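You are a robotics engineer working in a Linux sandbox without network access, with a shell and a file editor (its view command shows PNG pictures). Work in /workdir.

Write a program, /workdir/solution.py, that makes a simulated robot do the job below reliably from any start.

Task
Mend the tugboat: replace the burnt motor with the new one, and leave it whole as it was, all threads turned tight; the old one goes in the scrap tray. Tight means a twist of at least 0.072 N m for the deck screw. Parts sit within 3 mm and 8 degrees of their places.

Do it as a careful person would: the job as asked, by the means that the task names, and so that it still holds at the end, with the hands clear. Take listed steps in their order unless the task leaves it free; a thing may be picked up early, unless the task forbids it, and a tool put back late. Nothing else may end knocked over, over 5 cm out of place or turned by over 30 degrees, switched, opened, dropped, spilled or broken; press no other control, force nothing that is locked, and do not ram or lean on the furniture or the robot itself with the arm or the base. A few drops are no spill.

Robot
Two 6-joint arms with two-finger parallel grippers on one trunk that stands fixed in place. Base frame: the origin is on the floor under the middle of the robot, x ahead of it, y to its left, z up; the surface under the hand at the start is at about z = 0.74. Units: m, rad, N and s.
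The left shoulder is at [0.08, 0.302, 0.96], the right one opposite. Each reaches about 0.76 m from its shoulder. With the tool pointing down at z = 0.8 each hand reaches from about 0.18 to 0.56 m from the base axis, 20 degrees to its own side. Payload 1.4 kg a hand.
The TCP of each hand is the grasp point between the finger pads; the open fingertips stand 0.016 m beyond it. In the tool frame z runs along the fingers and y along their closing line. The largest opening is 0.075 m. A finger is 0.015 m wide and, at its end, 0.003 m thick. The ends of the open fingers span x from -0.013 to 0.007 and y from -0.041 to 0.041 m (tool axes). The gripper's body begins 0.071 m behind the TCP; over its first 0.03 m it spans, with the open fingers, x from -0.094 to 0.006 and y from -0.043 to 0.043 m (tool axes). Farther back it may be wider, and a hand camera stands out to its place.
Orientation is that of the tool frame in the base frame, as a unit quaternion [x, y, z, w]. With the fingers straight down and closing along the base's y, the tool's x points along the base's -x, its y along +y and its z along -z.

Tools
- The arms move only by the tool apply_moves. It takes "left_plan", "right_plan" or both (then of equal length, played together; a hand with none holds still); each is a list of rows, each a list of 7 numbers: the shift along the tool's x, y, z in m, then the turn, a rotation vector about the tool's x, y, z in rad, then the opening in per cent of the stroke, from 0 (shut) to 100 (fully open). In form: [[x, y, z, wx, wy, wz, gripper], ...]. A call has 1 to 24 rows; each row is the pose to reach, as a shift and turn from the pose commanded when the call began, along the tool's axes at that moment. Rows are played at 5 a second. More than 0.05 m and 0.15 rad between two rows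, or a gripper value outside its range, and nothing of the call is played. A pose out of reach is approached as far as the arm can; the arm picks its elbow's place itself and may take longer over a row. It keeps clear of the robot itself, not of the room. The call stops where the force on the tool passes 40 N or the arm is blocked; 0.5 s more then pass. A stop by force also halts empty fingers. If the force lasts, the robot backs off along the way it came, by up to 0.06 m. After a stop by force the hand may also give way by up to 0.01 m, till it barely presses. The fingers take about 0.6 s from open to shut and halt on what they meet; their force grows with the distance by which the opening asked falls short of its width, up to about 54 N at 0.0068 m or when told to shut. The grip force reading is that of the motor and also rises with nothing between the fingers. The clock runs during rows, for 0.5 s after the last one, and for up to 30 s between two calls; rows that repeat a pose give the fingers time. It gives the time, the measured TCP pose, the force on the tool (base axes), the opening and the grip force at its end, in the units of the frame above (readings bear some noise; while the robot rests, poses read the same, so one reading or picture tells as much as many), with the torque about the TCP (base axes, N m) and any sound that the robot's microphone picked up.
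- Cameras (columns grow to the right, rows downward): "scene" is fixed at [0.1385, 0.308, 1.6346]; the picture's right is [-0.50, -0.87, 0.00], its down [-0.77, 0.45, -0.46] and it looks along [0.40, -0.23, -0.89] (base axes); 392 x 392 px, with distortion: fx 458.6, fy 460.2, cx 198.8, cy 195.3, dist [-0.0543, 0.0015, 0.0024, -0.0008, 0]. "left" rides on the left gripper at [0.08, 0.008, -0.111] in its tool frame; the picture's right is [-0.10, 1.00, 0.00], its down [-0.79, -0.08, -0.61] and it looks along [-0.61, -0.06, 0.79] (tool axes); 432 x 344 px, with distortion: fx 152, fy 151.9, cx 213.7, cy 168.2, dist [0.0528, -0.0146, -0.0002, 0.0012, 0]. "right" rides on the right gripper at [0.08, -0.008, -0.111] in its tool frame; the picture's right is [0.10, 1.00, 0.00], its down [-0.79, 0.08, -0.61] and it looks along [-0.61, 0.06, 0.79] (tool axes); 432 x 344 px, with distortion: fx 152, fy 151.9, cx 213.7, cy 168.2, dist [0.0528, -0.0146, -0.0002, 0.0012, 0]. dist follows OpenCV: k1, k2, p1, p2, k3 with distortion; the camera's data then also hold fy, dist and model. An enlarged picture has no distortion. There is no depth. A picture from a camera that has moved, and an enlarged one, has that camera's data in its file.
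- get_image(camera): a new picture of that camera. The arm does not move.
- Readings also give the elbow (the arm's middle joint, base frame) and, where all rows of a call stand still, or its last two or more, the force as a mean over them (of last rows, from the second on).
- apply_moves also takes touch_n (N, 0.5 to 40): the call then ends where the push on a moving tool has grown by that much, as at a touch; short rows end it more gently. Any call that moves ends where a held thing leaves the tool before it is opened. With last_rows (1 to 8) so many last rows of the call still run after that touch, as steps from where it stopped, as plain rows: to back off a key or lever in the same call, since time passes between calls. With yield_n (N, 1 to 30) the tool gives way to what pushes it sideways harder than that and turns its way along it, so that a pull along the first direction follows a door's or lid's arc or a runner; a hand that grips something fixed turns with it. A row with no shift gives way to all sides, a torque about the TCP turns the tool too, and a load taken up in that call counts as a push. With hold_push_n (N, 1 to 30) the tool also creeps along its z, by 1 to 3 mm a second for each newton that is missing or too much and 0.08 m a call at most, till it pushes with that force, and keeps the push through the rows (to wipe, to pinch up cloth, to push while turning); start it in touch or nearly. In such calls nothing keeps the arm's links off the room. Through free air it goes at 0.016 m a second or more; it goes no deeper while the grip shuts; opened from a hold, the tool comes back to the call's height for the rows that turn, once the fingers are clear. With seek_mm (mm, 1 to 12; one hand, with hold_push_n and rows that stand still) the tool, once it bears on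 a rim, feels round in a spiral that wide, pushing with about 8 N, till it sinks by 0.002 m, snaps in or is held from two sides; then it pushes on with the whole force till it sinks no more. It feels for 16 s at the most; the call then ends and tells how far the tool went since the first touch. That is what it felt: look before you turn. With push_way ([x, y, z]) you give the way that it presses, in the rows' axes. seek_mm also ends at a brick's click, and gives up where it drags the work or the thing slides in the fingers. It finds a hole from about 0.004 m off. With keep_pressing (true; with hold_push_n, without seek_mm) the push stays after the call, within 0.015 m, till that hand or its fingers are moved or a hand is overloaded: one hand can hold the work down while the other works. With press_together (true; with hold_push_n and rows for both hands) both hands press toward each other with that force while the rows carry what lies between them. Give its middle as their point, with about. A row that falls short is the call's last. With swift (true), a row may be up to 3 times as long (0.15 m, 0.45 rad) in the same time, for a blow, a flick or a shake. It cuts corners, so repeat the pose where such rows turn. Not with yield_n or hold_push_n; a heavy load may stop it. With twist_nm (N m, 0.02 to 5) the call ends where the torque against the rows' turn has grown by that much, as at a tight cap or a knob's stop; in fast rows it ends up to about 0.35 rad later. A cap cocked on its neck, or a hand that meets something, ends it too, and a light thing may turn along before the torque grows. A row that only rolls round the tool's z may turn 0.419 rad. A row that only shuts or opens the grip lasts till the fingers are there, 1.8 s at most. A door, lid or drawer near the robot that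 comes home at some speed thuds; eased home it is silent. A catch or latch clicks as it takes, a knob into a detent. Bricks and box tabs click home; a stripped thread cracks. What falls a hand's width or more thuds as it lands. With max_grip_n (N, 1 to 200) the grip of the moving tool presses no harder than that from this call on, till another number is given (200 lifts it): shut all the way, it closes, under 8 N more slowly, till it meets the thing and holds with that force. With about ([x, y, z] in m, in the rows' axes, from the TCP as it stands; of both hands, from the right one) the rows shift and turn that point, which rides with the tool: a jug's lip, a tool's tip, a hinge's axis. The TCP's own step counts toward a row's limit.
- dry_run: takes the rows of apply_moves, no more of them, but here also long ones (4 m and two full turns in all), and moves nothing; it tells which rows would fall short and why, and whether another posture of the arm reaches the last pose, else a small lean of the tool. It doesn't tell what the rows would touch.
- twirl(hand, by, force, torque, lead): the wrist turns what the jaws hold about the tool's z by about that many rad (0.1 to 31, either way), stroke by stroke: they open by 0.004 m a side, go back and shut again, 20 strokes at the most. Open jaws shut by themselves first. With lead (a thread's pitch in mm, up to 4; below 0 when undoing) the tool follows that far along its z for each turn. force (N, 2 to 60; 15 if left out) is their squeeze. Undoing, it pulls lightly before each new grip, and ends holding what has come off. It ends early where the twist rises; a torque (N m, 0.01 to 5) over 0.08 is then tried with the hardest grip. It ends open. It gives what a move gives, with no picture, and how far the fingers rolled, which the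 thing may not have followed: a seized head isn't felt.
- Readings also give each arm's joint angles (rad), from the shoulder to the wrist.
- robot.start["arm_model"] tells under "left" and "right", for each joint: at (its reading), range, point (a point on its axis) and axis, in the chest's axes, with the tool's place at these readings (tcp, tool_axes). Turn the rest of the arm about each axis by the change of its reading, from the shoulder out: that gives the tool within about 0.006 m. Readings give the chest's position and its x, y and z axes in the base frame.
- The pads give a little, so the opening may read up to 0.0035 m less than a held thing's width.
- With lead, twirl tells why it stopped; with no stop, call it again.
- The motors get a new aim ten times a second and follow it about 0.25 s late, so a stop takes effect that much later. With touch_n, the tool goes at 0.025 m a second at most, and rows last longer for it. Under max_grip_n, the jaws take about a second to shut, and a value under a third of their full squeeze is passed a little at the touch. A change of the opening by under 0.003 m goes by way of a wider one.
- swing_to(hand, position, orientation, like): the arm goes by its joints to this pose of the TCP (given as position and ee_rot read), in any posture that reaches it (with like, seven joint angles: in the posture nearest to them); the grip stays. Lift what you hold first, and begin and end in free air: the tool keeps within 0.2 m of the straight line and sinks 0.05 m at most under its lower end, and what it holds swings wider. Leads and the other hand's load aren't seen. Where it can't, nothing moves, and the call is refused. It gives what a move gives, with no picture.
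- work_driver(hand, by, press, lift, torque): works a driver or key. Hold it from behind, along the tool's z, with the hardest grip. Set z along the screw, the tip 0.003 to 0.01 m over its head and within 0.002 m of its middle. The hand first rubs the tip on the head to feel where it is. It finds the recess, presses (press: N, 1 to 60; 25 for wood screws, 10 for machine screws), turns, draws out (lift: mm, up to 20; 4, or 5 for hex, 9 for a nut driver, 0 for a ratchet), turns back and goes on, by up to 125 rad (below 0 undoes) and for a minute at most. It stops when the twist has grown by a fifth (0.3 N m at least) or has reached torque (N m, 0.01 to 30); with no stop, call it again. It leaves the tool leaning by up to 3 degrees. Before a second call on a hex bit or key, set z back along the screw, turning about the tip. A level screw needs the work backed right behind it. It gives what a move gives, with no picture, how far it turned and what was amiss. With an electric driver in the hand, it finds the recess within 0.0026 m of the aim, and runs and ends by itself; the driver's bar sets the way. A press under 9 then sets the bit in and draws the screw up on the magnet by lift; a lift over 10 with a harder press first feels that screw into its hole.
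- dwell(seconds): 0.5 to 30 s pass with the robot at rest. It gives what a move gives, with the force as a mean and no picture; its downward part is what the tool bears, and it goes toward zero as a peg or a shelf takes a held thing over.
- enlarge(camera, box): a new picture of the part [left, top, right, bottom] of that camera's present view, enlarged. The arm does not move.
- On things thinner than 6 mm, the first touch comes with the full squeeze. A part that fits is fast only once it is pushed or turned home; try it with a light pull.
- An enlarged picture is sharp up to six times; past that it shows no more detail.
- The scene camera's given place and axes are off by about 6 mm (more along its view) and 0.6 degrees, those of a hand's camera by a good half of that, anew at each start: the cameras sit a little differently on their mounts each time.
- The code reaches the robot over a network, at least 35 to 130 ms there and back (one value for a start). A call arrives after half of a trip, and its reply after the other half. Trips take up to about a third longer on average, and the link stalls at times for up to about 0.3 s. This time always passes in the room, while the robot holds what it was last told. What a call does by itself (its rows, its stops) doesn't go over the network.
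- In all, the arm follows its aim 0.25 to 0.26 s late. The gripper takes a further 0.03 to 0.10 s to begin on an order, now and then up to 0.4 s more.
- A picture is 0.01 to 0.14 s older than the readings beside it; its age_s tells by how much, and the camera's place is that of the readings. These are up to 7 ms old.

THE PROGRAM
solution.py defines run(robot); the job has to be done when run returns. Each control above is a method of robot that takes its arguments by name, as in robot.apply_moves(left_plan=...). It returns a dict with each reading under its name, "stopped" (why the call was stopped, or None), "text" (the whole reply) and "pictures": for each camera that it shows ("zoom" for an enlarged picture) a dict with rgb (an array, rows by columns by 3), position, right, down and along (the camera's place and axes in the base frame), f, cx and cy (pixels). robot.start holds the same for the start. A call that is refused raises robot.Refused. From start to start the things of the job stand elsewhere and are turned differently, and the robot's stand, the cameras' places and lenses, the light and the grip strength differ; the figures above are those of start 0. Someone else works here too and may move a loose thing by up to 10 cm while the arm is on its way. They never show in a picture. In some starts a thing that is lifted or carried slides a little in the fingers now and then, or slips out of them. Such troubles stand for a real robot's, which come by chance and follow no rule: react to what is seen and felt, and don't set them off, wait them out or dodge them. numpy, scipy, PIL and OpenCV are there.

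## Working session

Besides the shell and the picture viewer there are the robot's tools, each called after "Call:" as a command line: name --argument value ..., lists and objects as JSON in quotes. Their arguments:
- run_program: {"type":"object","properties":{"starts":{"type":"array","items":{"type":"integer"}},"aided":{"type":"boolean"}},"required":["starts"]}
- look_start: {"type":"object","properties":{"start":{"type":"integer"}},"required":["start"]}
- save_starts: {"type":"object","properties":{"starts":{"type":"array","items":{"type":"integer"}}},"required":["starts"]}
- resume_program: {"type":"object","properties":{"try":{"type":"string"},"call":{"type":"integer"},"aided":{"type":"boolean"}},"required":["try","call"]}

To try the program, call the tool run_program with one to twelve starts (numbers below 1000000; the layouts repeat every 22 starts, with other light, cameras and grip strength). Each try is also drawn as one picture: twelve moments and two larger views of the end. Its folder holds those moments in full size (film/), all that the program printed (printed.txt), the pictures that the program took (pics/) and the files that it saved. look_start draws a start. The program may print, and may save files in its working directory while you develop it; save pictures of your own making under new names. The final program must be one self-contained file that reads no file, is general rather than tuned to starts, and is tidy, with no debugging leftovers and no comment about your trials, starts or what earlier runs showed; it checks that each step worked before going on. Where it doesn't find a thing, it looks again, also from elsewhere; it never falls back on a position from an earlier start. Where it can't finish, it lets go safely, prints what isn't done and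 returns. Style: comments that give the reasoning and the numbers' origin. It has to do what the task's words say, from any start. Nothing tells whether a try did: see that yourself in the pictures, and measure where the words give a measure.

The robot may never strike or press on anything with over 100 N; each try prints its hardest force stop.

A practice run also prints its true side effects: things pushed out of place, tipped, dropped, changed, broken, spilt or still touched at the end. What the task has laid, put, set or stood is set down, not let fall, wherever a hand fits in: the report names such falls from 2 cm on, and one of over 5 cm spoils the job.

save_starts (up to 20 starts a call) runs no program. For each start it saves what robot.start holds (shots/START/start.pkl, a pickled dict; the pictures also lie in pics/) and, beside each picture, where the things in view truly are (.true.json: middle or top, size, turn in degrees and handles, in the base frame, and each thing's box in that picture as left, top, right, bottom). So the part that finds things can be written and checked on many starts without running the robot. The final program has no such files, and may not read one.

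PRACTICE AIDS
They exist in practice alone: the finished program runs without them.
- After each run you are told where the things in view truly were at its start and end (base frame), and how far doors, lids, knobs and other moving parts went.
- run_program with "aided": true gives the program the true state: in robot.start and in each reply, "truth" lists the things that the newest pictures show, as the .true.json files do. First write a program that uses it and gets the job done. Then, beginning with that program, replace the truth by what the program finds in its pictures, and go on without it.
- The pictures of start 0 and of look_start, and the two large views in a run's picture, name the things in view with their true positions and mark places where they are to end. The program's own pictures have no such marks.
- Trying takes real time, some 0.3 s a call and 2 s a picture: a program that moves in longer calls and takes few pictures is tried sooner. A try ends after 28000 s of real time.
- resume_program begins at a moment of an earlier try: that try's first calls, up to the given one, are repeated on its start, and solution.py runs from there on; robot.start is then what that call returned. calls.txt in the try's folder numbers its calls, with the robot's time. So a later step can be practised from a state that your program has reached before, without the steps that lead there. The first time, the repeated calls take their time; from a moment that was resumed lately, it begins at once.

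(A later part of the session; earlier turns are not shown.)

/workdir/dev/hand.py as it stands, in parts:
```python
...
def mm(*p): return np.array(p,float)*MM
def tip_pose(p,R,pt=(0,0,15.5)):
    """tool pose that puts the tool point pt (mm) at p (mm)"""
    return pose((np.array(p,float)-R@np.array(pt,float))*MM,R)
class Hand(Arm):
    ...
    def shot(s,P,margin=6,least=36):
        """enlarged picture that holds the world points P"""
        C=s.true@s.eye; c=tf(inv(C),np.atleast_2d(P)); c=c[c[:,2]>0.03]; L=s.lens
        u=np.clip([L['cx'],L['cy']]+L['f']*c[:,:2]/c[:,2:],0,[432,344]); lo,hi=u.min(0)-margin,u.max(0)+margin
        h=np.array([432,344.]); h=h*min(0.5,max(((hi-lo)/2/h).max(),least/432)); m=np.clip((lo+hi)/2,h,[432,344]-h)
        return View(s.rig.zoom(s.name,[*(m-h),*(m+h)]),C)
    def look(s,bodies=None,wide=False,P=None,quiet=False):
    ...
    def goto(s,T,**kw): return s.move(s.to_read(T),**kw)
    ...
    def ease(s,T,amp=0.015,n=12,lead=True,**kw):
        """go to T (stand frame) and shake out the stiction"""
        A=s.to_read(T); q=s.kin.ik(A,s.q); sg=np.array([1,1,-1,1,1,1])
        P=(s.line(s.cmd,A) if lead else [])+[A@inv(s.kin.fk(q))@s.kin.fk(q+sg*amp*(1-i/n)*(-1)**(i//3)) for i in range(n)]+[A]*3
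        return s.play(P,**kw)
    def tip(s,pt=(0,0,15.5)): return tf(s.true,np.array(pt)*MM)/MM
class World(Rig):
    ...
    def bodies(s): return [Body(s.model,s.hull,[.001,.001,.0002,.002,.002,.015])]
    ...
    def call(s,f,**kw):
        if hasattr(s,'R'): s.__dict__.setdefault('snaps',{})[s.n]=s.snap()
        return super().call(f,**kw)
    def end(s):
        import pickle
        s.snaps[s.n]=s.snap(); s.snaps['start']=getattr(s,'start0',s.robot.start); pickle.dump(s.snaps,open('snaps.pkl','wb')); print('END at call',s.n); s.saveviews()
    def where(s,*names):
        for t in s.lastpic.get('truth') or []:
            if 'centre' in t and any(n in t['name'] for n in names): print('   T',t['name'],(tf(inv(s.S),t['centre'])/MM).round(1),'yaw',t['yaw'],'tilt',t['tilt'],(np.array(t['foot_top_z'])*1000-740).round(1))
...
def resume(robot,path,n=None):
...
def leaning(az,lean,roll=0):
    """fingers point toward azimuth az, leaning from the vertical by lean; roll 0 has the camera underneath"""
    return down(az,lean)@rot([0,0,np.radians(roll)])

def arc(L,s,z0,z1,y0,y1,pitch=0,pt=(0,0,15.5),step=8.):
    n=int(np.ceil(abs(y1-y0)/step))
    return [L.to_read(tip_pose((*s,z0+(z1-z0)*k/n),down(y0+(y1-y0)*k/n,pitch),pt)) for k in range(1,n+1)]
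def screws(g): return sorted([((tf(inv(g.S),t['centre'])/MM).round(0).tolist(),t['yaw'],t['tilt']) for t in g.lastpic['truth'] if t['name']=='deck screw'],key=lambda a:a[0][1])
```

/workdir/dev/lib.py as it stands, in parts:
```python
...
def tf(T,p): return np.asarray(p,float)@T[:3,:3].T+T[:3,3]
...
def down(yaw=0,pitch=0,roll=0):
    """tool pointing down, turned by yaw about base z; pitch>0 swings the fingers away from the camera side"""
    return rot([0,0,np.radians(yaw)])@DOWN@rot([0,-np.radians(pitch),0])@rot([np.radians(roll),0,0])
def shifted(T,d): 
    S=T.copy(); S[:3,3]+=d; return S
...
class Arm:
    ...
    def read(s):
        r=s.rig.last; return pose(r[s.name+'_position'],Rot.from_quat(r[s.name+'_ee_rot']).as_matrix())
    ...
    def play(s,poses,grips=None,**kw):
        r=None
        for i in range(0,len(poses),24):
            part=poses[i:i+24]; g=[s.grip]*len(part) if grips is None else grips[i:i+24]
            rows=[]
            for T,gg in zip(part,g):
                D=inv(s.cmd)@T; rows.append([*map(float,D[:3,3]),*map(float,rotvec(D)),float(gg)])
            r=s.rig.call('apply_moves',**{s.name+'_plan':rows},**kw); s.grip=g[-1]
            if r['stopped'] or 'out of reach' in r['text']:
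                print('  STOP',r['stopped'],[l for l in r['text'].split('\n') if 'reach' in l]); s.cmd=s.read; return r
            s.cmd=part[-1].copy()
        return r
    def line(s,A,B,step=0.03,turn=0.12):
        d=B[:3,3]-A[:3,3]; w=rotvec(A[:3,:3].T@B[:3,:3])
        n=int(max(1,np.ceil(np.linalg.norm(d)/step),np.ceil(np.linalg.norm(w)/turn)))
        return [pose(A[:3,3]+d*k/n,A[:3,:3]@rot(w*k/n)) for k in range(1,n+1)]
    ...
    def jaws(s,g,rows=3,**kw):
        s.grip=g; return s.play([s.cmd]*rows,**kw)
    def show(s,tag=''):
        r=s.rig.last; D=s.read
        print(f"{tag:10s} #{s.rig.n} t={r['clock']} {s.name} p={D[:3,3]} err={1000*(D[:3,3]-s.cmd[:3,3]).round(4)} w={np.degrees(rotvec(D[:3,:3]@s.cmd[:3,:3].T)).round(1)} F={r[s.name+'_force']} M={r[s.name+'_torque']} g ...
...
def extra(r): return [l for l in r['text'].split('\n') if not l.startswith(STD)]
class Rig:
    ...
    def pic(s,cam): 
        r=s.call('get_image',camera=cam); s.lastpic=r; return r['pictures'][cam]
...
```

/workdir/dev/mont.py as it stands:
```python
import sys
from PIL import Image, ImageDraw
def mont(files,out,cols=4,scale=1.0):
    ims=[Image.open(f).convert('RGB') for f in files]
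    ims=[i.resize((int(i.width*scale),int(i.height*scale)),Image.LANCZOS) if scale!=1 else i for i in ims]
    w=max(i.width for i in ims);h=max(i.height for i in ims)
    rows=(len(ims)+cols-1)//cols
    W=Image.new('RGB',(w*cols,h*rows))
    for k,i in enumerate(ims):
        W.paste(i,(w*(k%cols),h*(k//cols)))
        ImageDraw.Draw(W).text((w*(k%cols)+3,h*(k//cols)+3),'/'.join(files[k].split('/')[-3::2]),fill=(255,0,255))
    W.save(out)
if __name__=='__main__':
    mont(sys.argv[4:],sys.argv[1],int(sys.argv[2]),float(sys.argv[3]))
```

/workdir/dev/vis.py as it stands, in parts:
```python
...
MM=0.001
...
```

```bash
cd /workdir && cat runs/010_start0/printed.txt; head -12 runs/014_start0/printed.txt; python3 dev/mont.py dev/m0.png 4 1 $(ls runs/014_start0/pics/*zoom.png | tail -8)
```

```text
0 [ 0.  2.  9.  9.  7. -9.] [0.3 0.9 0.9]
2 [ 0.  2.  9.  7.  7. -9.] [0.6 1.1 1.2]
4 [ 4.  2.  5.  5.  7. -3.] [-0.1  0.4  0.4]
6 [7. 2. 5. 5. 7. 0.] [-0.2 -0.4  0.8]
8 [ 9.  9. 14.  9.  7.  2.] [ 1.4 -0.4  1. ]
10 [ 9.  9. 14.  9.  7.  2.] [ 1.6 -0.   1.4]
12 [11.  7. 14.  7.  7.  5.] [ 1.5 -0.5  1.7]
10 [11.  7. 12.  7.  7.  5.] [ 1.3 -1.   1.4]
8 [11.  7. 12.  7.  7.  5.] [ 1.1 -1.5  0.9]
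6 [11.  7. 14.  9.  7.  5.] [ 0.9 -1.7  0.7]
4 [7. 7. 9. 7. 7. 5.] [ 0.2 -0.9 -0.4]
2 [7. 7. 9. 7. 7. 5.] [ 0.1 -1.2 -0.7]
0 [ 0.  5. -0.  5.  4.  4.] [-1.3  0.7 -1.8]
-2 [-2.  4. -0.  7.  4.  2.] [-1.2  0.9 -1.7]
-4 [ -3.  -5. -11.  -2.   4.   2.] [-1.8  0.9 -1.9]
-6 [ -3.  -5. -11.  -2.   4.   2.] [-2.   0.4 -2.2]
-8 [ -9.  -5. -11.  -5.  -1.   2.] [-1.1  1.1 -2. ]
-10 [-10.  -3. -11.  -5.  -3.   2.] [-1.1  0.8 -2.3]
-12 [-10.  -9. -12.  -9.  -1.  -2.] [-0.8  0.6 -2.4]
-10 [-10.  -9. -12.  -9.  -1.  -3.] [-0.7  1.1 -2. ]
-8 [ -9.  -9. -12.  -9.  -3.  -2.] [-0.7  0.9 -1.5]
-6 [-5. -5. -0. -5. -1. -2.] [ 1.5 -0.5  0.6]
-4 [-5. -5. -0. -5. -1. -2.] [ 1.8 -0.   1. ]
-2 [-5. -5. -0. -5. -1. -2.] [1.8 0.2 1.3]
0 [-2. -2.  3. -3. -1. -2.] [ 1.9 -0.   1.1]
2 [ 0.  0.  3. -3. -1. -2.] [ 1.6 -0.4  1.1]
4 [ 0.  0.  3. -3. -1. -2.] [ 1.6 -0.1  1.4]
6 [ 4.  7. 14.  9. -1. -2.] [ 1.4 -1.   1.8]
0 1 [ 0. -1.  2.  4.  8. -3.] [-1.3  0.9 -0.5]
0 1 [ 3. -5.  2.  7.  6.  4.] [-2.1 -0.1  1.2]
0 1 [ 0.  2.  3. -4.  4.  7.] [ 0.2  0.6 -1.8]
0 1 [ -1.  -5.   4. -10.   8.  -8.] [ 1.3  1.5 -0.4]
0.01 1 [ 1.  2.  1.  2.  1. -1.] [-1.1  0.2 -1.1]
0.01 1 [-0.  4. -2. -2. -3.  1.] [ 0.8 -0.8 -1.2]
0.01 1 [-1.  4. -0. -1.  4. -1.] [ 0.4  1.2 -1.7]
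0.01 1 [-2. -0. -1.  4. -3. -2.] [-1.   0.1  0.6]
0.02 1 [-2.  1.  3.  1.  4.  2.] [-1.2  1.3 -1.4]
0.02 1 [-3.  0. -4. -0.  4.  4.] [2.1 1.3 0.2]
0.02 1 [-1.  5. -3.  1. -1. -2.] [ 0.2 -0.1 -1.2]
0.02 1 [ 2. -1.  4.  1.  2.  1.] [-1.3 -0.2 -0.4]
0.01 2 [ 0. -2.  2.  1.  2.  0.] [-0.2  0.6  0.5]
0.01 2 [ 1. -2.  4. -4.  1.  3.] [ 0.3 -0.7  0.2]
0.01 2 [ 1.  4. -5.  1.  5.  1.] [ 1.1  0.3 -0.5]
0.01 2 [-0. -0. -4.  3. -2.  2.] [ 1.1 -0.6  1.5]
0.015 3 [ 2.  2. -2. -0.  3.  2.] [ 0.2 -0.6 -1.1]
0.015 3 [ 0.  2. -3.  3.  2. -0.] [ 0.2  0.2 -0.6]
0.015 3 [ 2.  1. -1.  2. -1. -2.] [-0.2 -0.5  0.3]
0.015 3 [ 0. -1.  2. -3.  1.  2.] [-0.2 -0.4 -0. ]
  look #100 left ['5/41', '50/64'] innov (-1.2 0.0 0.4 | 0.1 0.3 1.2) (0.0 0.5 0.0 | 0.0 -0.0 -0.2)
  look #102 left ['110/168', '143/176'] innov (0.5 -1.0 -0.2 | 0.0 -0.3 -1.1) (0.0 -0.4 -0.0 | 0.1 -0.0 -0.5)
0 107 [ 0.9  0.5 54.8] [ 0.7  0.5 54.7] 0.0076 [ 0.6  0.5 55.9] 0.0076 [-8.2  1.3  0.2] -0.02 [] [([10.0, 71.0, 50.0], 27.0, 0)]
1 113 [ 4.1 -0.2 55.9] [ 3.3 -0.9 55.6] 0.0076 [ 0.4  1.8 56.4] 0.0076 [-7.6  2.8 -0.3] -0.04 [] [([11.0, 70.0, 50.0], 146.0, 0)]
2 119 [ 5.2  0.6 56.7] [ 2.8 -0.6 55.7] 0.0076 [ 0.4  1.2 56. ] 0.0076 [-7.1  2.2 -0.6] -0.05 [] [([10.0, 69.0, 50.0], -95.0, 0)]
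3 126 [ 3.3  0.2 56.1] [ 2.3 -0.4 55.9] 0.0076 [-0.3  1.  56.3] 0.0076 [-6.9  2.4  0.9] -0.05 [] [([11.0, 70.0, 50.0], 25.0, 0)]
4 132 [ 2.   0.6 55.6] [ 1.9  0.4 55.5] 0.0076 [-0.2  1.4 56.2] 0.0076 [-6.8  1.3 -0.6] -0.03 [] [([11.0, 71.0, 51.0], 145.0, 0)]
5 138 [ 4.3  0.4 56.7] [ 3.1 -1.6 56.4] 0.0073 [-0.1  1.9 56.4] 0.0073 [-7.8  1.8  0.7] -0.08 [] [([11.0, 69.0, 51.0], -96.0, 0)]
6 144 [ 5.   0.3 57.4] [ 3.3 -0.3 56.4] 0.0076 [-0.5  1.3 56.6] 0.0076 [-7.5  2.4 -0.3] -0.03 [] [([10.0, 69.0, 51.0], 23.0, 0)]
7 151 [ 2.4  0.5 55.5] [ 1.   0.6 55.1] 0.0076 [ 0.4  1.  55.8] 0.0076 [-6.8  2.6 -0.7] -0.07 [] [([11.0, 70.0, 52.0], 141.0, 0)]
8 157 [ 4.2  0.5 56.9] [ 2.8 -0.8 56.4] 0.0076 [ 0.3  1.2 57. ] 0.0076 [-6.9  2.  -0.3] -0.04 [] [([10.0, 69.0, 52.0], -101.0, 0)]
9 163 [ 3.6  0.3 56.5] [ 3.1 -0.4 56.5] 0.0079 [ 0.1  1.  57.4] 0.0079 [-7.5  3.  -0.2] -0.05 [] [([11.0, 70.0, 52.0], 17.0, 0)]
```

View /workdir/dev/m0.png

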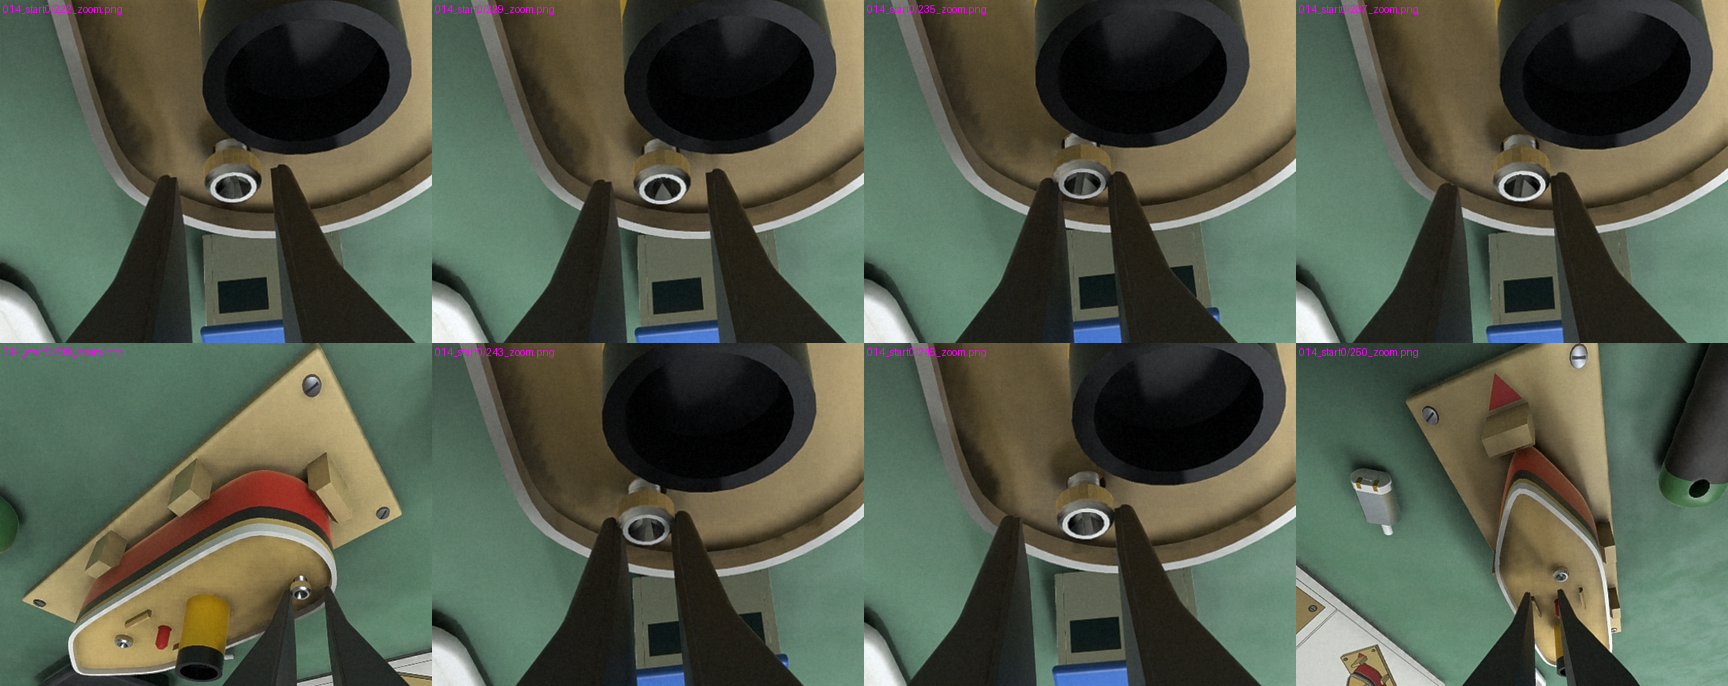

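```bash
cd /workdir && python3 - <<'E'
s=open('dev/lib.py').read()
s=s.replace('''        r=None
        for i in range(0,len(poses),24):''','''        r=None
        if grips is None:
            P=[]
            for T in poses: P+=s.line(P[-1] if P else s.cmd,T,0.048,0.148)
            poses=P
        for i in range(0,len(poses),24):''')
open('dev/lib.py','w').write(s)
E
cat > solution.py <<'E'
import sys; sys.path.insert(0,'/workdir/dev')
from hand import *
def run(robot):
    g=resume(robot,'014_start0',207); g.model=deck; L,R=g.L,g.R
    try:
      for s0,y0,y1,pitch in (((-5,-35),-40,80,20),):
        pt=(3,0,15.5); s=np.array(s0,float)
        L.play(arc(L,s,62,62,y1,y0,pitch,pt)); v=L.look()
        off=np.zeros(3)
        L.goto(tip_pose((*s,54),down(y0,pitch),pt),hold=2)
        for k in range(16):
            s=tf(v.bodies[1].T,mm(*s0,55))[:2]/MM
            z=53.3+k*0.2
            a=L.tip(pt)
            L.jaws(0,rows=5,max_grip_n=25); b=L.tip(pt); gap=L.gap
            L.play(arc(L,s,z,z-(2 if k==15 else 0),y0,y1,pitch,pt)); c=L.tip(pt); gap2=L.gap; F=L.force; M=g.last['left_torque'][2]; ex=extra(g.last)
            if k>13: L.shot([mm(*s,55)],20)
            L.jaws(22,rows=2)
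            if k>13 or k%4==0: L.shot([mm(*s,55)],20)
            print(k,g.n,(a-[*s,z]).round(1),(b-[*s,z]).round(1),gap,(c-[*s,z]).round(1),gap2,F,M,ex,screws(g)[:1])
            if k==15: break
            if k: off-=0.6*(a-[*s,z])
            L.play(arc(L,s+off[:2],z+1,z+off[2],y1,y0,pitch,pt))
            if k%4==2: v=L.look(quiet=True)
      L.goto(shifted(L.true,[0,0,0.055])); L.look(); print(screws(g))
      R0=down(0,0)
      L.goto(tip_pose((0,22,105),R0),grip=45); L.look()
      L.ease(tip_pose((0,22,98),R0))
      L.goto(tip_pose((0,22,68),R0),hold=2); L.look()
      L.jaws(0,rows=6,max_grip_n=30); L.show('funnel')
      for dz in (4,8,16,30):
        L.goto(tip_pose((0,22,68+dz),R0),hold=2,step=0.004); L.show('up'); L.shot([mm(0,-90,50),mm(0,90,50),mm(-42,0,0)]); g.where('deck','hull')
    finally: g.end()
E
```

```text
(no output)
```

Call:
resume_program --try "014_start0" --call 207 --aided true

```text
start 0: the program ran to its end; ended at 541 s after 94 calls; force stops 0; side effects: tug deck is still touched; picture: runs/015_start0/film.png
truly, at the start (base frame, m): tugboat hull middle [0.415, 0.176, 0.775], turned -90.0 degrees; new motor middle [0.506, 0.098, 0.748], turned 62.0 degrees; boat deck middle [0.415, 0.176, 0.805], turned -90.0 degrees; wheelhouse middle [0.415, 0.154, 0.808], turned -90.0 degrees; scrap tray top [0.48, -0.028, 0.744], turned -88.0 degrees; cross screwdriver middle [0.303, 0.042, 0.755], turned -109.0 degrees; screw tray middle [0.525, 0.38, 0.746], turned -90.0 degrees; scrap tray middle [0.48, -0.028, 0.752], turned -88.0 degrees; tugboat leaflet middle [0.707, 0.152, 0.873], turned -99.0 degrees
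truly, at the end (base frame, m): tugboat hull middle [0.416, 0.174, 0.792], turned -89.0 degrees; new motor middle [0.506, 0.098, 0.748], turned 62.0 degrees; boat deck middle [0.417, 0.175, 0.828], turned -89.0 degrees; deck screw middle [0.424, 0.246, 0.813], turned 19.0 degrees; deck screw middle [0.412, 0.14, 0.813], turned -145.0 degrees; wheelhouse middle [0.42, 0.361, 0.756], turned -89.0 degrees; scrap tray top [0.48, -0.028, 0.744], turned -88.0 degrees; cross screwdriver middle [0.303, 0.042, 0.755], turned -109.0 degrees; screw tray middle [0.525, 0.38, 0.746], turned -90.0 degrees; scrap tray middle [0.48, -0.028, 0.752], turned -88.0 degrees; tugboat leaflet middle [0.707, 0.152, 0.873], turned -99.0 degrees
0.2 0.2 0.5] [-0.1 -1.4  0.7] 0.0076 [ 2.1 -1.4  2. ] 0.0076 [-7.1  3.6  0. ] -0.09 [] [([-4.0, -35.0, 53.0], -132.0, 0)]
14 278 [ 0.6 -0.9  0.3] [ 0.1 -1.6  0.2] 0.0079 [ 1.8 -1.4  1.3] 0.0079 [-5.   2.  -1.2] -0.07 [] [([-4.0, -35.0, 53.0], 101.0, 0)]
15 285 [-0.2  0.9 -1.5] [-0.6  0.8 -1.5] 0.0079 [ 2.  -1.   0.3] 0.0079 [-6.5  2.7  0.4] -0.07 [] [([-5.0, -35.0, 53.0], -144.0, 0)]
  look #287 left ['123/156', '158/176'] innov (-0.5 -0.7 1.1 | -0.2 0.9 0.3) (0.3 1.2 0.0 | -0.0 0.0 0.7)
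[([-5.0, -35.0, 53.0], -144.0, 0), ([8.0, 71.0, 53.0], 19.0, 0)]
  look #289 left ['117/168', '176/176'] innov (1.0 -1.1 0.0 | 0.2 -0.2 -0.7) (-0.2 1.5 0.1 | 0.0 0.0 0.6)
  look #292 left ['108/168', '155/176'] innov (0.5 0.4 -0.1 | 0.1 0.1 0.6) (-0.1 1.5 0.0 | 0.0 0.0 0.7)
funnel     #293 t=534.5 left p=[0.4174 0.1988 0.8267] err=[ 2.1 -0.5  4.5] w=[ 0.2 -0.6 -0.6] F=[2.9, 0.0, 5.0] M=[0.04, 0.03, -0.03] gap=0.0191 ff=26.1 []
up         #294 t=535.9 left p=[0.4175 0.1986 0.8276] err=[ 2.6 -0.3  1.3] w=[ 0.2 -0.7 -0.2] F=[-3.7, 1.7, -2.2] M=[0.0, -0.03, 0.0] gap=0.0191 ff=26.4 []
   T tugboat hull [ 0.  0. 35.] yaw -88.0 tilt 0 [ 8. 63.]
   T boat deck [ 0.  0. 65.] yaw -89.0 tilt 0 [44. 86.]
   T deck screw [ 8. 70. 53.] yaw 20.0 tilt 0 [48. 59.]
   T deck screw [ -5. -36.  53.] yaw -144.0 tilt 0 [48. 59.]
up         #296 t=537.4 left p=[0.4179 0.199  0.8296] err=[ 3.   0.1 -0.7] w=[ 0.2 -0.6 -0.1] F=[0.0, 0.3, -3.4] M=[-0.01, -0.05, 0.0] gap=0.0191 ff=26.3 []
   T tugboat hull [ 0.  0. 35.] yaw -88.0 tilt 0 [ 8. 63.]
   T boat deck [ 1.  0. 67.] yaw -89.0 tilt 0 [46. 88.]
   T deck screw [ 8. 70. 53.] yaw 20.0 tilt 0 [48. 59.]
   T deck screw [ -5. -36.  53.] yaw -144.0 tilt 0 [48. 59.]
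up         #298 t=539.1 left p=[0.4185 0.1991 0.8371] err=[ 3.5  0.2 -1.2] w=[ 0.2 -0.7 -0.1] F=[3.6, -1.3, -4.4] M=[0.01, -0.05, 0.0] gap=0.0191 ff=27.1 []
   T tugboat hull [ 1. -1. 39.] yaw -89.0 tilt 3 [ 7. 72.]
   T boat deck [ 1. -1. 74.] yaw -89.0 tilt 0 [53. 95.]
   T deck screw [ 8. 70. 59.] yaw 19.0 tilt 0 [53. 64.]
   T deck screw [ -4. -36.  59.] yaw -145.0 tilt 3 [53. 65.]
up         #300 t=541.0 left p=[0.4186 0.1983 0.8511] err=[ 3.6 -0.6 -1.2] w=[ 0.2 -0.7 -0.2] F=[5.2, -0.9, -5.1] M=[-0.01, -0.05, -0.02] gap=0.0191 ff=26.3 []
   T tugboat hull [ 1. -2. 52.] yaw -89.0 tilt 6 [17. 88.]
   T boat deck [ 2. -1. 88.] yaw -89.0 tilt 0 [ 67. 109.]
   T deck screw [ 9. 70. 73.] yaw 19.0 tilt 0 [67. 78.]
   T deck screw [ -3. -36.  73.] yaw -145.0 tilt 6 [67. 79.]
END at call 301
```

```bash
cd /workdir && head -18 runs/015_start0/printed.txt; python3 dev/mont.py dev/m0.png 4 1 $(ls runs/015_start0/pics/*zoom.png | tail -12)
```

```text
  look #209 left ['60/128', '151/176'] innov (-0.9 0.8 -0.9 | 0.3 -0.5 -1.2) (-1.3 -0.2 0.0 | 0.0 -0.0 -1.5)
0 214 [3.9 2.  3.9] [ 4.4 -0.   3.5] 0.0 [4.7 0.  3.5] 0.0 [-6.   4.   1.3] -0.01 [] [([-8.0, -36.0, 49.0], -91.0, 0)]
1 218 [3.4 0.7 2.2] [ 3.  -0.   1.8] 0.0073 [ 1.2 -0.9  1.8] 0.0073 [-4.5  3.7 -0.5] -0.07 [] [([-8.0, -36.0, 49.0], -91.0, 0)]
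2 222 [2.7 0.  0.3] [ 2.2 -0.7  0.9] 0.0076 [ 1.2 -0.3  1.6] 0.0076 [-7.1  3.5 -1.2] -0.06 [] [([-8.0, -36.0, 49.0], -91.0, 0)]
3 227 [ 2.  -1.6  0.9] [ 1.2 -2.2  0.5] 0.0079 [ 1.7 -0.1  2.6] 0.0079 [-5.3  3.5  0.4] -0.03 [] [([-7.0, -35.0, 50.0], 142.0, 0)]
4 232 [ 0.4 -0.3  0.4] [-0.3 -1.3  0.4] 0.0076 [ 1.7 -0.7  1.5] 0.0076 [-6.3  4.2 -0.3] -0.05 [] [([-4.0, -35.0, 50.0], 16.0, 0)]
5 236 [ 0.3  1.1 -0. ] [ 0.2 -0.3  1. ] 0.0076 [ 1.4 -1.5  2. ] 0.0076 [-6.3  3.3 -0.1] -0.03 [] [([-4.0, -35.0, 50.0], 16.0, 0)]
6 240 [ 0.6 -0.2 -0.1] [-0.  -0.8 -0.2] 0.0076 [ 1.1 -1.   2.5] 0.0076 [-6.5  4.7 -1.2] -0.05 [] [([-4.0, -35.0, 50.0], 16.0, 0)]
7 245 [0.4 0.8 0.8] [-0.8 -0.3 -0.1] 0.0076 [ 1.9 -2.7  2. ] 0.0076 [-6.8  3.1 -1. ] -0.06 [] [([-8.0, -35.0, 51.0], -108.0, 0)]
8 250 [ 0.3 -1.2 -1.1] [-1.2 -1.7 -1.1] 0.0079 [ 2.  -1.   1.6] 0.0079 [-5.6  3.7  0.8] -0.04 [] [([-4.0, -35.0, 52.0], 127.0, 0)]
9 254 [-1.1  0.6 -1. ] [-2.8  0.2 -1.1] 0.0079 [ 1.6 -2.3  1.8] 0.0079 [-5.3  3.3  0.6] -0.1 [] [([-4.0, -35.0, 52.0], 127.0, 0)]
10 258 [-1.2  0.8 -0.7] [-1.8  0.7 -1. ] 0.0079 [ 1.1 -2.8  1.2] 0.0079 [-7.2  3.7 -1.3] -0.04 [] [([-4.0, -35.0, 52.0], 127.0, 0)]
11 263 [-1.  -0.1  0.7] [-1.4 -0.3  0.4] 0.0079 [ 1.9 -2.   1.8] 0.0076 [-7.9  2.7  0. ] -0.05 [] [([-8.0, -35.0, 52.0], -6.0, 0)]
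12 268 [-1.2  0.9 -0.4] [-1.2  0.3 -0.5] 0.0079 [ 1.8 -2.7  1.6] 0.0079 [-5.8  2.9  0.1] -0.03 [] [([-4.0, -35.0, 53.0], -132.0, 0)]
13 272 [0.2 0.2 0.5] [-0.1 -1.4  0.7] 0.0076 [ 2.1 -1.4  2. ] 0.0076 [-7.1  3.6  0. ] -0.09 [] [([-4.0, -35.0, 53.0], -132.0, 0)]
14 278 [ 0.6 -0.9  0.3] [ 0.1 -1.6  0.2] 0.0079 [ 1.8 -1.4  1.3] 0.0079 [-5.   2.  -1.2] -0.07 [] [([-4.0, -35.0, 53.0], 101.0, 0)]
15 285 [-0.2  0.9 -1.5] [-0.6  0.8 -1.5] 0.0079 [ 2.  -1.   0.3] 0.0079 [-6.5  2.7  0.4] -0.07 [] [([-5.0, -35.0, 53.0], -144.0, 0)]
  look #287 left ['123/156', '158/176'] innov (-0.5 -0.7 1.1 | -0.2 0.9 0.3) (0.3 1.2 0.0 | -0.0 0.0 0.7)
```

View /workdir/dev/m0.png

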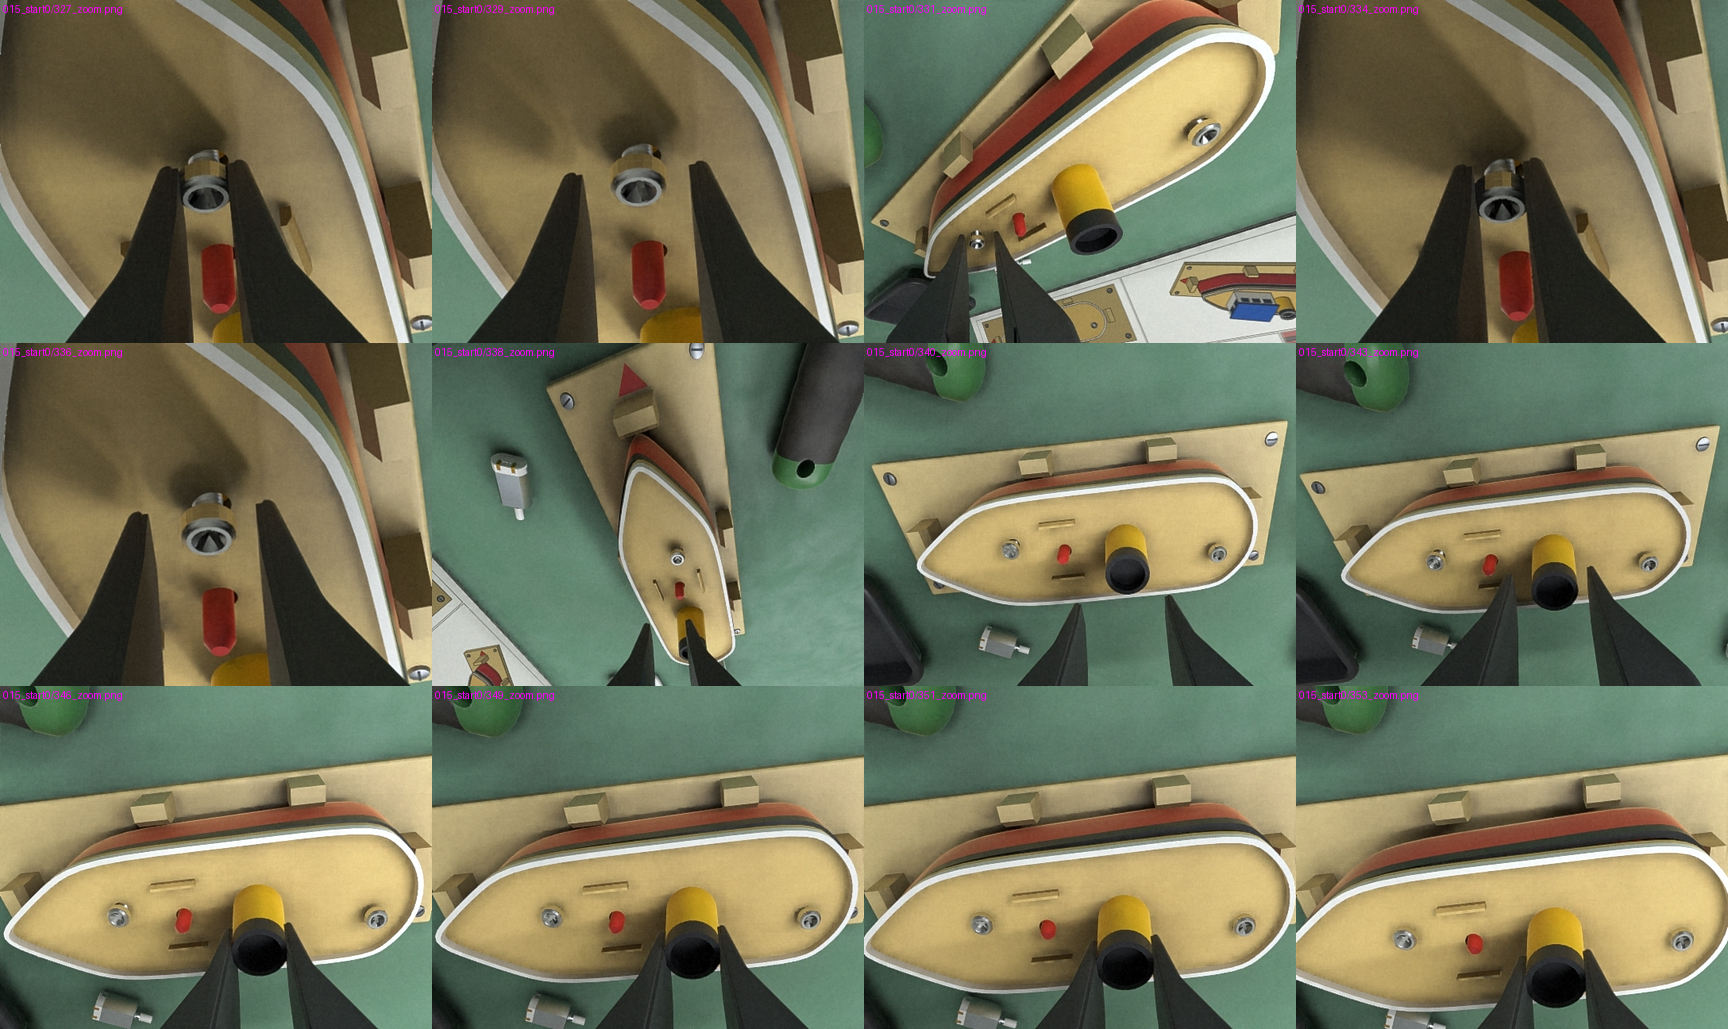

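```bash
cd /workdir && cat > solution.py <<'E'
import sys; sys.path.insert(0,'/workdir/dev')
from hand import *
def run(robot):
    g=resume(robot,'015_start0',285); g.model=deck; L,R=g.L,g.R
    try:
      for s0,y0,y1,pitch in (((-5,-35),-40,80,20),):
        pt=(3,0,15.5); s=np.array([-5.5,-35.]); off=np.array([-3.,0,-1.5])
        for k in range(4):
            z=55.5
            L.play(arc(L,s+off[:2],z+1,z+off[2],y1,y0,pitch,pt))
            a=L.tip(pt); L.shot([mm(*s,55)],20); t0=screws(g)[:1]
            L.jaws(0,rows=5,max_grip_n=25); b=L.tip(pt); gap=L.gap; L.shot([mm(*s,55)],20); t1=screws(g)[:1]
            L.play(arc(L,s-[1.5,-1],z-1,z-2,y0,y1,pitch,pt)); c=L.tip(pt); gap2=L.gap; F=L.force; M=g.last['left_torque'][2]; ex=extra(g.last)
            L.shot([mm(*s,55)],20); t2=screws(g)[:1]
            L.jaws(22,rows=2)
            L.shot([mm(*s,55)],20)
            print(k,g.n,(a-[*s,z]).round(1),(b-[*s,z]).round(1),gap,(c-[*s,z]).round(1),gap2,ex,t0,t1,t2,screws(g)[:1])
      L.goto(shifted(L.true,[0,0,0.055])); L.look(); print(screws(g))
      R0=down(0,0)
      L.goto(tip_pose((-2,22,105),R0),grip=45); L.look()
      L.goto(tip_pose((-2,22,66),R0),hold=2); L.look()
      L.jaws(0,rows=6,max_grip_n=30); L.show('funnel')
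      for dz in (12,35):
        L.goto(tip_pose((-2,22,68+dz),R0),hold=2,step=0.004); L.show('up'); L.shot([mm(0,-90,50),mm(0,90,50),mm(-42,0,0)]); g.where('deck','hull')
      R.goto(tip_pose((-110,-130,60),leaning(30,80,90)),grip=100); R.shot([mm(0,-90,50),mm(0,90,50),mm(0,0,120)],15); g.pic('right')
    finally: g.end()
E
```

```text
(no output)
```

Call:
resume_program --try "015_start0" --call 285 --aided true

```text
start 0: the program ran to its end; ended at 582 s after 46 calls; force stops 0; side effects: tug deck is still touched; picture: runs/016_start0/film.png
truly, at the start (base frame, m): tugboat hull middle [0.415, 0.176, 0.775], turned -90.0 degrees; new motor middle [0.506, 0.098, 0.748], turned 62.0 degrees; boat deck middle [0.415, 0.176, 0.805], turned -90.0 degrees; wheelhouse middle [0.415, 0.154, 0.808], turned -90.0 degrees; scrap tray top [0.48, -0.028, 0.744], turned -88.0 degrees; cross screwdriver middle [0.303, 0.042, 0.755], turned -109.0 degrees; screw tray middle [0.525, 0.38, 0.746], turned -90.0 degrees; scrap tray middle [0.48, -0.028, 0.752], turned -88.0 degrees; tugboat leaflet middle [0.707, 0.152, 0.873], turned -99.0 degrees
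truly, at the end (base frame, m): tugboat hull middle [0.415, 0.175, 0.8], turned -89.0 degrees; new motor middle [0.506, 0.098, 0.748], turned 62.0 degrees; boat deck middle [0.416, 0.177, 0.836], turned -89.0 degrees; deck screw middle [0.423, 0.247, 0.82], turned 18.0 degrees; deck screw middle [0.411, 0.141, 0.821], turned -83.0 degrees; wheelhouse middle [0.42, 0.361, 0.756], turned -89.0 degrees; scrap tray top [0.48, -0.028, 0.744], turned -88.0 degrees; cross screwdriver middle [0.303, 0.042, 0.755], turned -109.0 degrees; scrap tray middle [0.48, -0.028, 0.752], turned -88.0 degrees; screw tray middle [0.525, 0.38, 0.746], turned -90.0 degrees; tugboat leaflet middle [0.707, 0.152, 0.873], turned -99.0 degrees
0 293 [0.  1.5 0. ] [0.2 1.  0.1] 0.0079 [ 0.5  0.9 -0.3] 0.0079 [] [([-5.0, -35.0, 53.0], -145.0, 0)] [([-5.0, -35.0, 53.0], -145.0, 0)] [([-4.0, -35.0, 54.0], -27.0, 0)] [([-4.0, -35.0, 53.0], -26.0, 0)]
1 301 [1.5 0.6 0.8] [0.9 1.  0.3] 0.0079 [1.1 4.1 0.2] 0.0079 [] [([-5.0, -35.0, 53.0], -85.0, 0)] [([-5.0, -36.0, 53.0], -85.0, 0)] [([-4.0, -36.0, 54.0], -83.0, 0)] [([-4.0, -36.0, 53.0], -83.0, 0)]
2 309 [ 0.6  0.5 -0.1] [ 0.2 -0.6  0. ] 0.0079 [ 1.6  1.7 -0.2] 0.0079 [] [([-6.0, -36.0, 53.0], -84.0, 0)] [([-5.0, -36.0, 54.0], -84.0, 0)] [([-4.0, -37.0, 54.0], -83.0, 1)] [([-4.0, -37.0, 53.0], -83.0, 0)]
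3 317 [ 1.   1.2 -0.4] [ 0.4  0.4 -0.5] 0.0079 [ 1.2  1.7 -0.5] 0.0079 [] [([-7.0, -37.0, 53.0], -85.0, 0)] [([-5.0, -35.0, 53.0], -84.0, 0)] [([-4.0, -37.0, 54.0], -83.0, 1)] [([-4.0, -37.0, 53.0], -83.0, 0)]
  look #319 left ['107/155', '151/176'] innov (-0.5 0.1 0.8 | -0.4 0.6 0.3) (0.4 -1.5 -0.0 | 0.0 0.0 1.1)
[([-4.0, -37.0, 53.0], -83.0, 0), ([8.0, 69.0, 53.0], 19.0, 0)]
  look #321 left ['120/168', '173/176'] innov (0.5 -1.4 0.3 | -0.0 -0.2 -0.8) (0.0 -1.2 0.1 | -0.0 0.0 1.1)
  look #323 left ['111/168', '151/176'] innov (0.6 0.0 -0.2 | 0.1 -0.1 0.6) (0.1 -1.0 0.0 | -0.0 0.0 1.2)
funnel     #324 t=574.2 left p=[0.4162 0.1992 0.8232] err=[2.6 0.3 3.1] w=[ 0.3 -0.6 -0.3] F=[6.8, -2.3, 3.2] M=[0.06, 0.03, -0.02] gap=0.0191 ff=26.6 []
up         #325 t=576.0 left p=[0.417  0.1992 0.8304] err=[ 3.9  0.4 -3.9] w=[ 0.5 -0.5  0.1] F=[1.2, 0.0, -4.9] M=[-0.01, 0.0, 0.03] gap=0.0191 ff=26.6 []
   T tugboat hull [ 1.  0. 37.] yaw -88.0 tilt 1 [ 8. 67.]
   T boat deck [ 1.  0. 71.] yaw -89.0 tilt 0 [50. 92.]
   T deck screw [ 8. 70. 56.] yaw 19.0 tilt 0 [50. 61.]
   T deck screw [ -4. -36.  56.] yaw -83.0 tilt 1 [50. 61.]
up         #327 t=578.3 left p=[0.4167 0.2001 0.8546] err=[ 3.5  1.3 -2.7] w=[ 0.4 -0.6  0. ] F=[1.2, -1.1, -5.4] M=[0.06, -0.04, 0.06] gap=0.0191 ff=26.9 []
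   T tugboat hull [-1. -1. 59.] yaw -89.0 tilt 6 [23. 95.]
   T boat deck [ 1.  0. 95.] yaw -89.0 tilt 0 [ 74. 116.]
   T deck screw [ 8. 71. 80.] yaw 18.0 tilt 0 [74. 85.]
   T deck screw [ -4. -35.  80.] yaw -83.0 tilt 6 [74. 86.]
  STOP None ["right hand out of reach, approached as far as the arm can: row 13 (row 13: the arm would meet the robot's body; short by 0.016 m and 0.14 rad)"]
END at call 331
```

```bash
cd /workdir && cat > solution.py <<'E'
import sys; sys.path.insert(0,'/workdir/dev')
from hand import *
def run(robot):
    g=resume(robot,'015_start0',285); g.model=deck; L,R=g.L,g.R
    def st(tag):
        L.shot([mm(*s,55)],20); t=[t for t in g.lastpic['truth'] if t['name']=='deck screw' and t['centre'][1]<0.176]
        print(tag,g.n,L.tip(pt).round(1),L.gap,g.last['left_torque'][2],g.last['left_force'][2],extra(g.last),screws(g)[:1],t[0]['foot_top_z'] if t else '')
    try:
        y0,y1,pitch=-40,80,20
        pt=(3,0,15.5); s=np.array([-5.5,-35.]); off=np.array([-3.,0,-1.5]); z=55.5
        L.play(arc(L,s+off[:2],z+1,z+off[2],y1,y0,pitch,pt))
        for k in range(2):
            L.jaws(0,rows=5,max_grip_n=25); st('grip')
            for y in range(y0,y1,20):
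                L.play(arc(L,s-[1.5,-1],z-1.5,z-1.5,y,y+20,pitch,pt)); st('turn')
            L.jaws(30,rows=2); st('open')
            g.call('dwell',seconds=3); st('dwell')
            for y in range(y1,y0,-40):
                L.play(arc(L,s+off[:2],z+1,z+off[2],y,y-40,pitch,pt)); st('back')
    finally: g.end()
E
```

```text
(no output)
```

Call:
resume_program --try "015_start0" --call 285 --aided true

```text
start 0: the program ran to its end; ended at 567 s after 49 calls; force stops 0; side effects: tug deck is still touched; picture: runs/017_start0/film.png
truly, at the start (base frame, m): tugboat hull middle [0.415, 0.176, 0.775], turned -90.0 degrees; new motor middle [0.506, 0.098, 0.748], turned 62.0 degrees; boat deck middle [0.415, 0.176, 0.805], turned -90.0 degrees; wheelhouse middle [0.415, 0.154, 0.808], turned -90.0 degrees; scrap tray top [0.48, -0.028, 0.744], turned -88.0 degrees; cross screwdriver middle [0.303, 0.042, 0.755], turned -109.0 degrees; screw tray middle [0.525, 0.38, 0.746], turned -90.0 degrees; scrap tray middle [0.48, -0.028, 0.752], turned -88.0 degrees; tugboat leaflet middle [0.707, 0.152, 0.873], turned -99.0 degrees
truly, at the end (base frame, m): tugboat hull middle [0.416, 0.177, 0.775], turned -89.0 degrees; new motor middle [0.506, 0.098, 0.748], turned 62.0 degrees; boat deck middle [0.416, 0.177, 0.805], turned -88.0 degrees; deck screw middle [0.424, 0.247, 0.793], turned 19.0 degrees; deck screw middle [0.411, 0.141, 0.793], turned 91.0 degrees; wheelhouse middle [0.42, 0.361, 0.756], turned -89.0 degrees; scrap tray top [0.48, -0.028, 0.744], turned -88.0 degrees; cross screwdriver middle [0.303, 0.042, 0.755], turned -109.0 degrees; scrap tray middle [0.48, -0.028, 0.752], turned -88.0 degrees; screw tray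 middle [0.525, 0.38, 0.746], turned -90.0 degrees; tugboat leaflet middle [0.707, 0.152, 0.873], turned -99.0 degrees
grip 288 [ -5.7 -34.8  55.7] 0.0079 0.05 0.1 [] [([-5.0, -36.0, 53.0], -145.0, 0)] [0.788, 0.799]
turn 290 [ -5.7 -34.9  55.5] 0.0079 -0.09 3.3 [] [([-5.0, -36.0, 53.0], -127.0, 0)] [0.788, 0.799]
turn 292 [ -5.  -35.4  56.5] 0.0079 -0.09 -0.6 [] [([-4.0, -36.0, 54.0], -107.0, 0)] [0.789, 0.8]
turn 294 [ -4.8 -35.4  56.5] 0.0079 -0.08 1.5 [] [([-4.0, -36.0, 54.0], -87.0, 1)] [0.789, 0.8]
turn 296 [ -4.8 -35.6  57.2] 0.0079 -0.05 0.7 [] [([-4.0, -36.0, 55.0], -67.0, 0)] [0.79, 0.801]
turn 298 [ -5.1 -35.5  56.6] 0.0079 -0.01 0.1 [] [([-4.0, -36.0, 54.0], -47.0, 1)] [0.789, 0.8]
turn 300 [ -5.1 -33.5  56.9] 0.0079 -0.05 1.2 [] [([-4.0, -35.0, 55.0], -27.0, 0)] [0.789, 0.801]
open 302 [ -4.4 -33.5  56.9] 0.0228 -0.05 1.4 [] [([-4.0, -35.0, 53.0], -26.0, 0)] [0.788, 0.799]
dwell 304 [ -4.4 -33.5  56.8] 0.0228 -0.05 0.7 [] [([-4.0, -35.0, 53.0], -26.0, 0)] [0.788, 0.799]
back 306 [-10.7 -31.3  53.8] 0.0228 0.07 0.6 [] [([-4.0, -35.0, 53.0], -27.0, 0)] [0.788, 0.799]
back 308 [-14.6 -31.1  54.9] 0.0228 0.13 3.0 [] [([-4.0, -35.0, 53.0], -27.0, 0)] [0.788, 0.799]
back 310 [-10.1 -33.   56.7] 0.0228 0.02 5.2 [] [([-4.0, -35.0, 53.0], -27.0, 0)] [0.788, 0.799]
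grip 312 [ -6.8 -33.5  56.1] 0.0079 0.07 1.0 [] [([-5.0, -36.0, 53.0], -28.0, 0)] [0.788, 0.799]
turn 314 [ -6.9 -34.4  55.6] 0.0079 -0.06 3.0 [] [([-4.0, -36.0, 53.0], -10.0, 1)] [0.788, 0.799]
turn 316 [ -6.2 -35.2  56.1] 0.0079 -0.07 0.5 [] [([-4.0, -36.0, 54.0], 10.0, 1)] [0.788, 0.799]
turn 318 [ -6.1 -36.   56. ] 0.0079 -0.08 0.9 [] [([-4.0, -36.0, 54.0], 30.0, 1)] [0.788, 0.799]
turn 320 [ -5.9 -36.6  56.2] 0.0079 -0.02 0.2 [] [([-4.0, -36.0, 54.0], 50.0, 1)] [0.788, 0.8]
turn 322 [ -5.8 -36.9  56.6] 0.0079 -0.05 0.3 [] [([-4.0, -36.0, 55.0], 70.0, 1)] [0.789, 0.8]
turn 324 [ -5.6 -34.9  56. ] 0.0079 -0.05 0.7 [] [([-4.0, -35.0, 54.0], 90.0, 1)] [0.788, 0.8]
open 326 [ -4.4 -35.5  56.8] 0.0228 -0.06 1.7 [] [([-4.0, -35.0, 53.0], 91.0, 0)] [0.788, 0.799]
dwell 328 [ -4.4 -35.5  56.7] 0.0228 0.0 1.3 [] [([-4.0, -35.0, 53.0], 91.0, 0)] [0.788, 0.799]
back 330 [ -9.8 -31.2  53.7] 0.0228 0.08 -0.3 [] [([-4.0, -35.0, 53.0], 91.0, 0)] [0.788, 0.799]
back 332 [-15.4 -31.   54.3] 0.0228 0.11 5.6 [] [([-4.0, -35.0, 53.0], 91.0, 0)] [0.788, 0.799]
back 334 [-11.  -32.9  56.7] 0.0228 0.02 5.2 [] [([-4.0, -35.0, 53.0], 91.0, 0)] [0.788, 0.799]
END at call 334
```

```bash
cd /workdir && cat runs/017_start0/printed.txt
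```

```text
grip 288 [ -5.7 -34.8  55.7] 0.0079 0.05 0.1 [] [([-5.0, -36.0, 53.0], -145.0, 0)] [0.788, 0.799]
turn 290 [ -5.7 -34.9  55.5] 0.0079 -0.09 3.3 [] [([-5.0, -36.0, 53.0], -127.0, 0)] [0.788, 0.799]
turn 292 [ -5.  -35.4  56.5] 0.0079 -0.09 -0.6 [] [([-4.0, -36.0, 54.0], -107.0, 0)] [0.789, 0.8]
turn 294 [ -4.8 -35.4  56.5] 0.0079 -0.08 1.5 [] [([-4.0, -36.0, 54.0], -87.0, 1)] [0.789, 0.8]
turn 296 [ -4.8 -35.6  57.2] 0.0079 -0.05 0.7 [] [([-4.0, -36.0, 55.0], -67.0, 0)] [0.79, 0.801]
turn 298 [ -5.1 -35.5  56.6] 0.0079 -0.01 0.1 [] [([-4.0, -36.0, 54.0], -47.0, 1)] [0.789, 0.8]
turn 300 [ -5.1 -33.5  56.9] 0.0079 -0.05 1.2 [] [([-4.0, -35.0, 55.0], -27.0, 0)] [0.789, 0.801]
open 302 [ -4.4 -33.5  56.9] 0.0228 -0.05 1.4 [] [([-4.0, -35.0, 53.0], -26.0, 0)] [0.788, 0.799]
dwell 304 [ -4.4 -33.5  56.8] 0.0228 -0.05 0.7 [] [([-4.0, -35.0, 53.0], -26.0, 0)] [0.788, 0.799]
back 306 [-10.7 -31.3  53.8] 0.0228 0.07 0.6 [] [([-4.0, -35.0, 53.0], -27.0, 0)] [0.788, 0.799]
back 308 [-14.6 -31.1  54.9] 0.0228 0.13 3.0 [] [([-4.0, -35.0, 53.0], -27.0, 0)] [0.788, 0.799]
back 310 [-10.1 -33.   56.7] 0.0228 0.02 5.2 [] [([-4.0, -35.0, 53.0], -27.0, 0)] [0.788, 0.799]
grip 312 [ -6.8 -33.5  56.1] 0.0079 0.07 1.0 [] [([-5.0, -36.0, 53.0], -28.0, 0)] [0.788, 0.799]
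turn 314 [ -6.9 -34.4  55.6] 0.0079 -0.06 3.0 [] [([-4.0, -36.0, 53.0], -10.0, 1)] [0.788, 0.799]
turn 316 [ -6.2 -35.2  56.1] 0.0079 -0.07 0.5 [] [([-4.0, -36.0, 54.0], 10.0, 1)] [0.788, 0.799]
turn 318 [ -6.1 -36.   56. ] 0.0079 -0.08 0.9 [] [([-4.0, -36.0, 54.0], 30.0, 1)] [0.788, 0.799]
turn 320 [ -5.9 -36.6  56.2] 0.0079 -0.02 0.2 [] [([-4.0, -36.0, 54.0], 50.0, 1)] [0.788, 0.8]
turn 322 [ -5.8 -36.9  56.6] 0.0079 -0.05 0.3 [] [([-4.0, -36.0, 55.0], 70.0, 1)] [0.789, 0.8]
turn 324 [ -5.6 -34.9  56. ] 0.0079 -0.05 0.7 [] [([-4.0, -35.0, 54.0], 90.0, 1)] [0.788, 0.8]
open 326 [ -4.4 -35.5  56.8] 0.0228 -0.06 1.7 [] [([-4.0, -35.0, 53.0], 91.0, 0)] [0.788, 0.799]
dwell 328 [ -4.4 -35.5  56.7] 0.0228 0.0 1.3 [] [([-4.0, -35.0, 53.0], 91.0, 0)] [0.788, 0.799]
back 330 [ -9.8 -31.2  53.7] 0.0228 0.08 -0.3 [] [([-4.0, -35.0, 53.0], 91.0, 0)] [0.788, 0.799]
back 332 [-15.4 -31.   54.3] 0.0228 0.11 5.6 [] [([-4.0, -35.0, 53.0], 91.0, 0)] [0.788, 0.799]
back 334 [-11.  -32.9  56.7] 0.0228 0.02 5.2 [] [([-4.0, -35.0, 53.0], 91.0, 0)] [0.788, 0.799]
END at call 334
```

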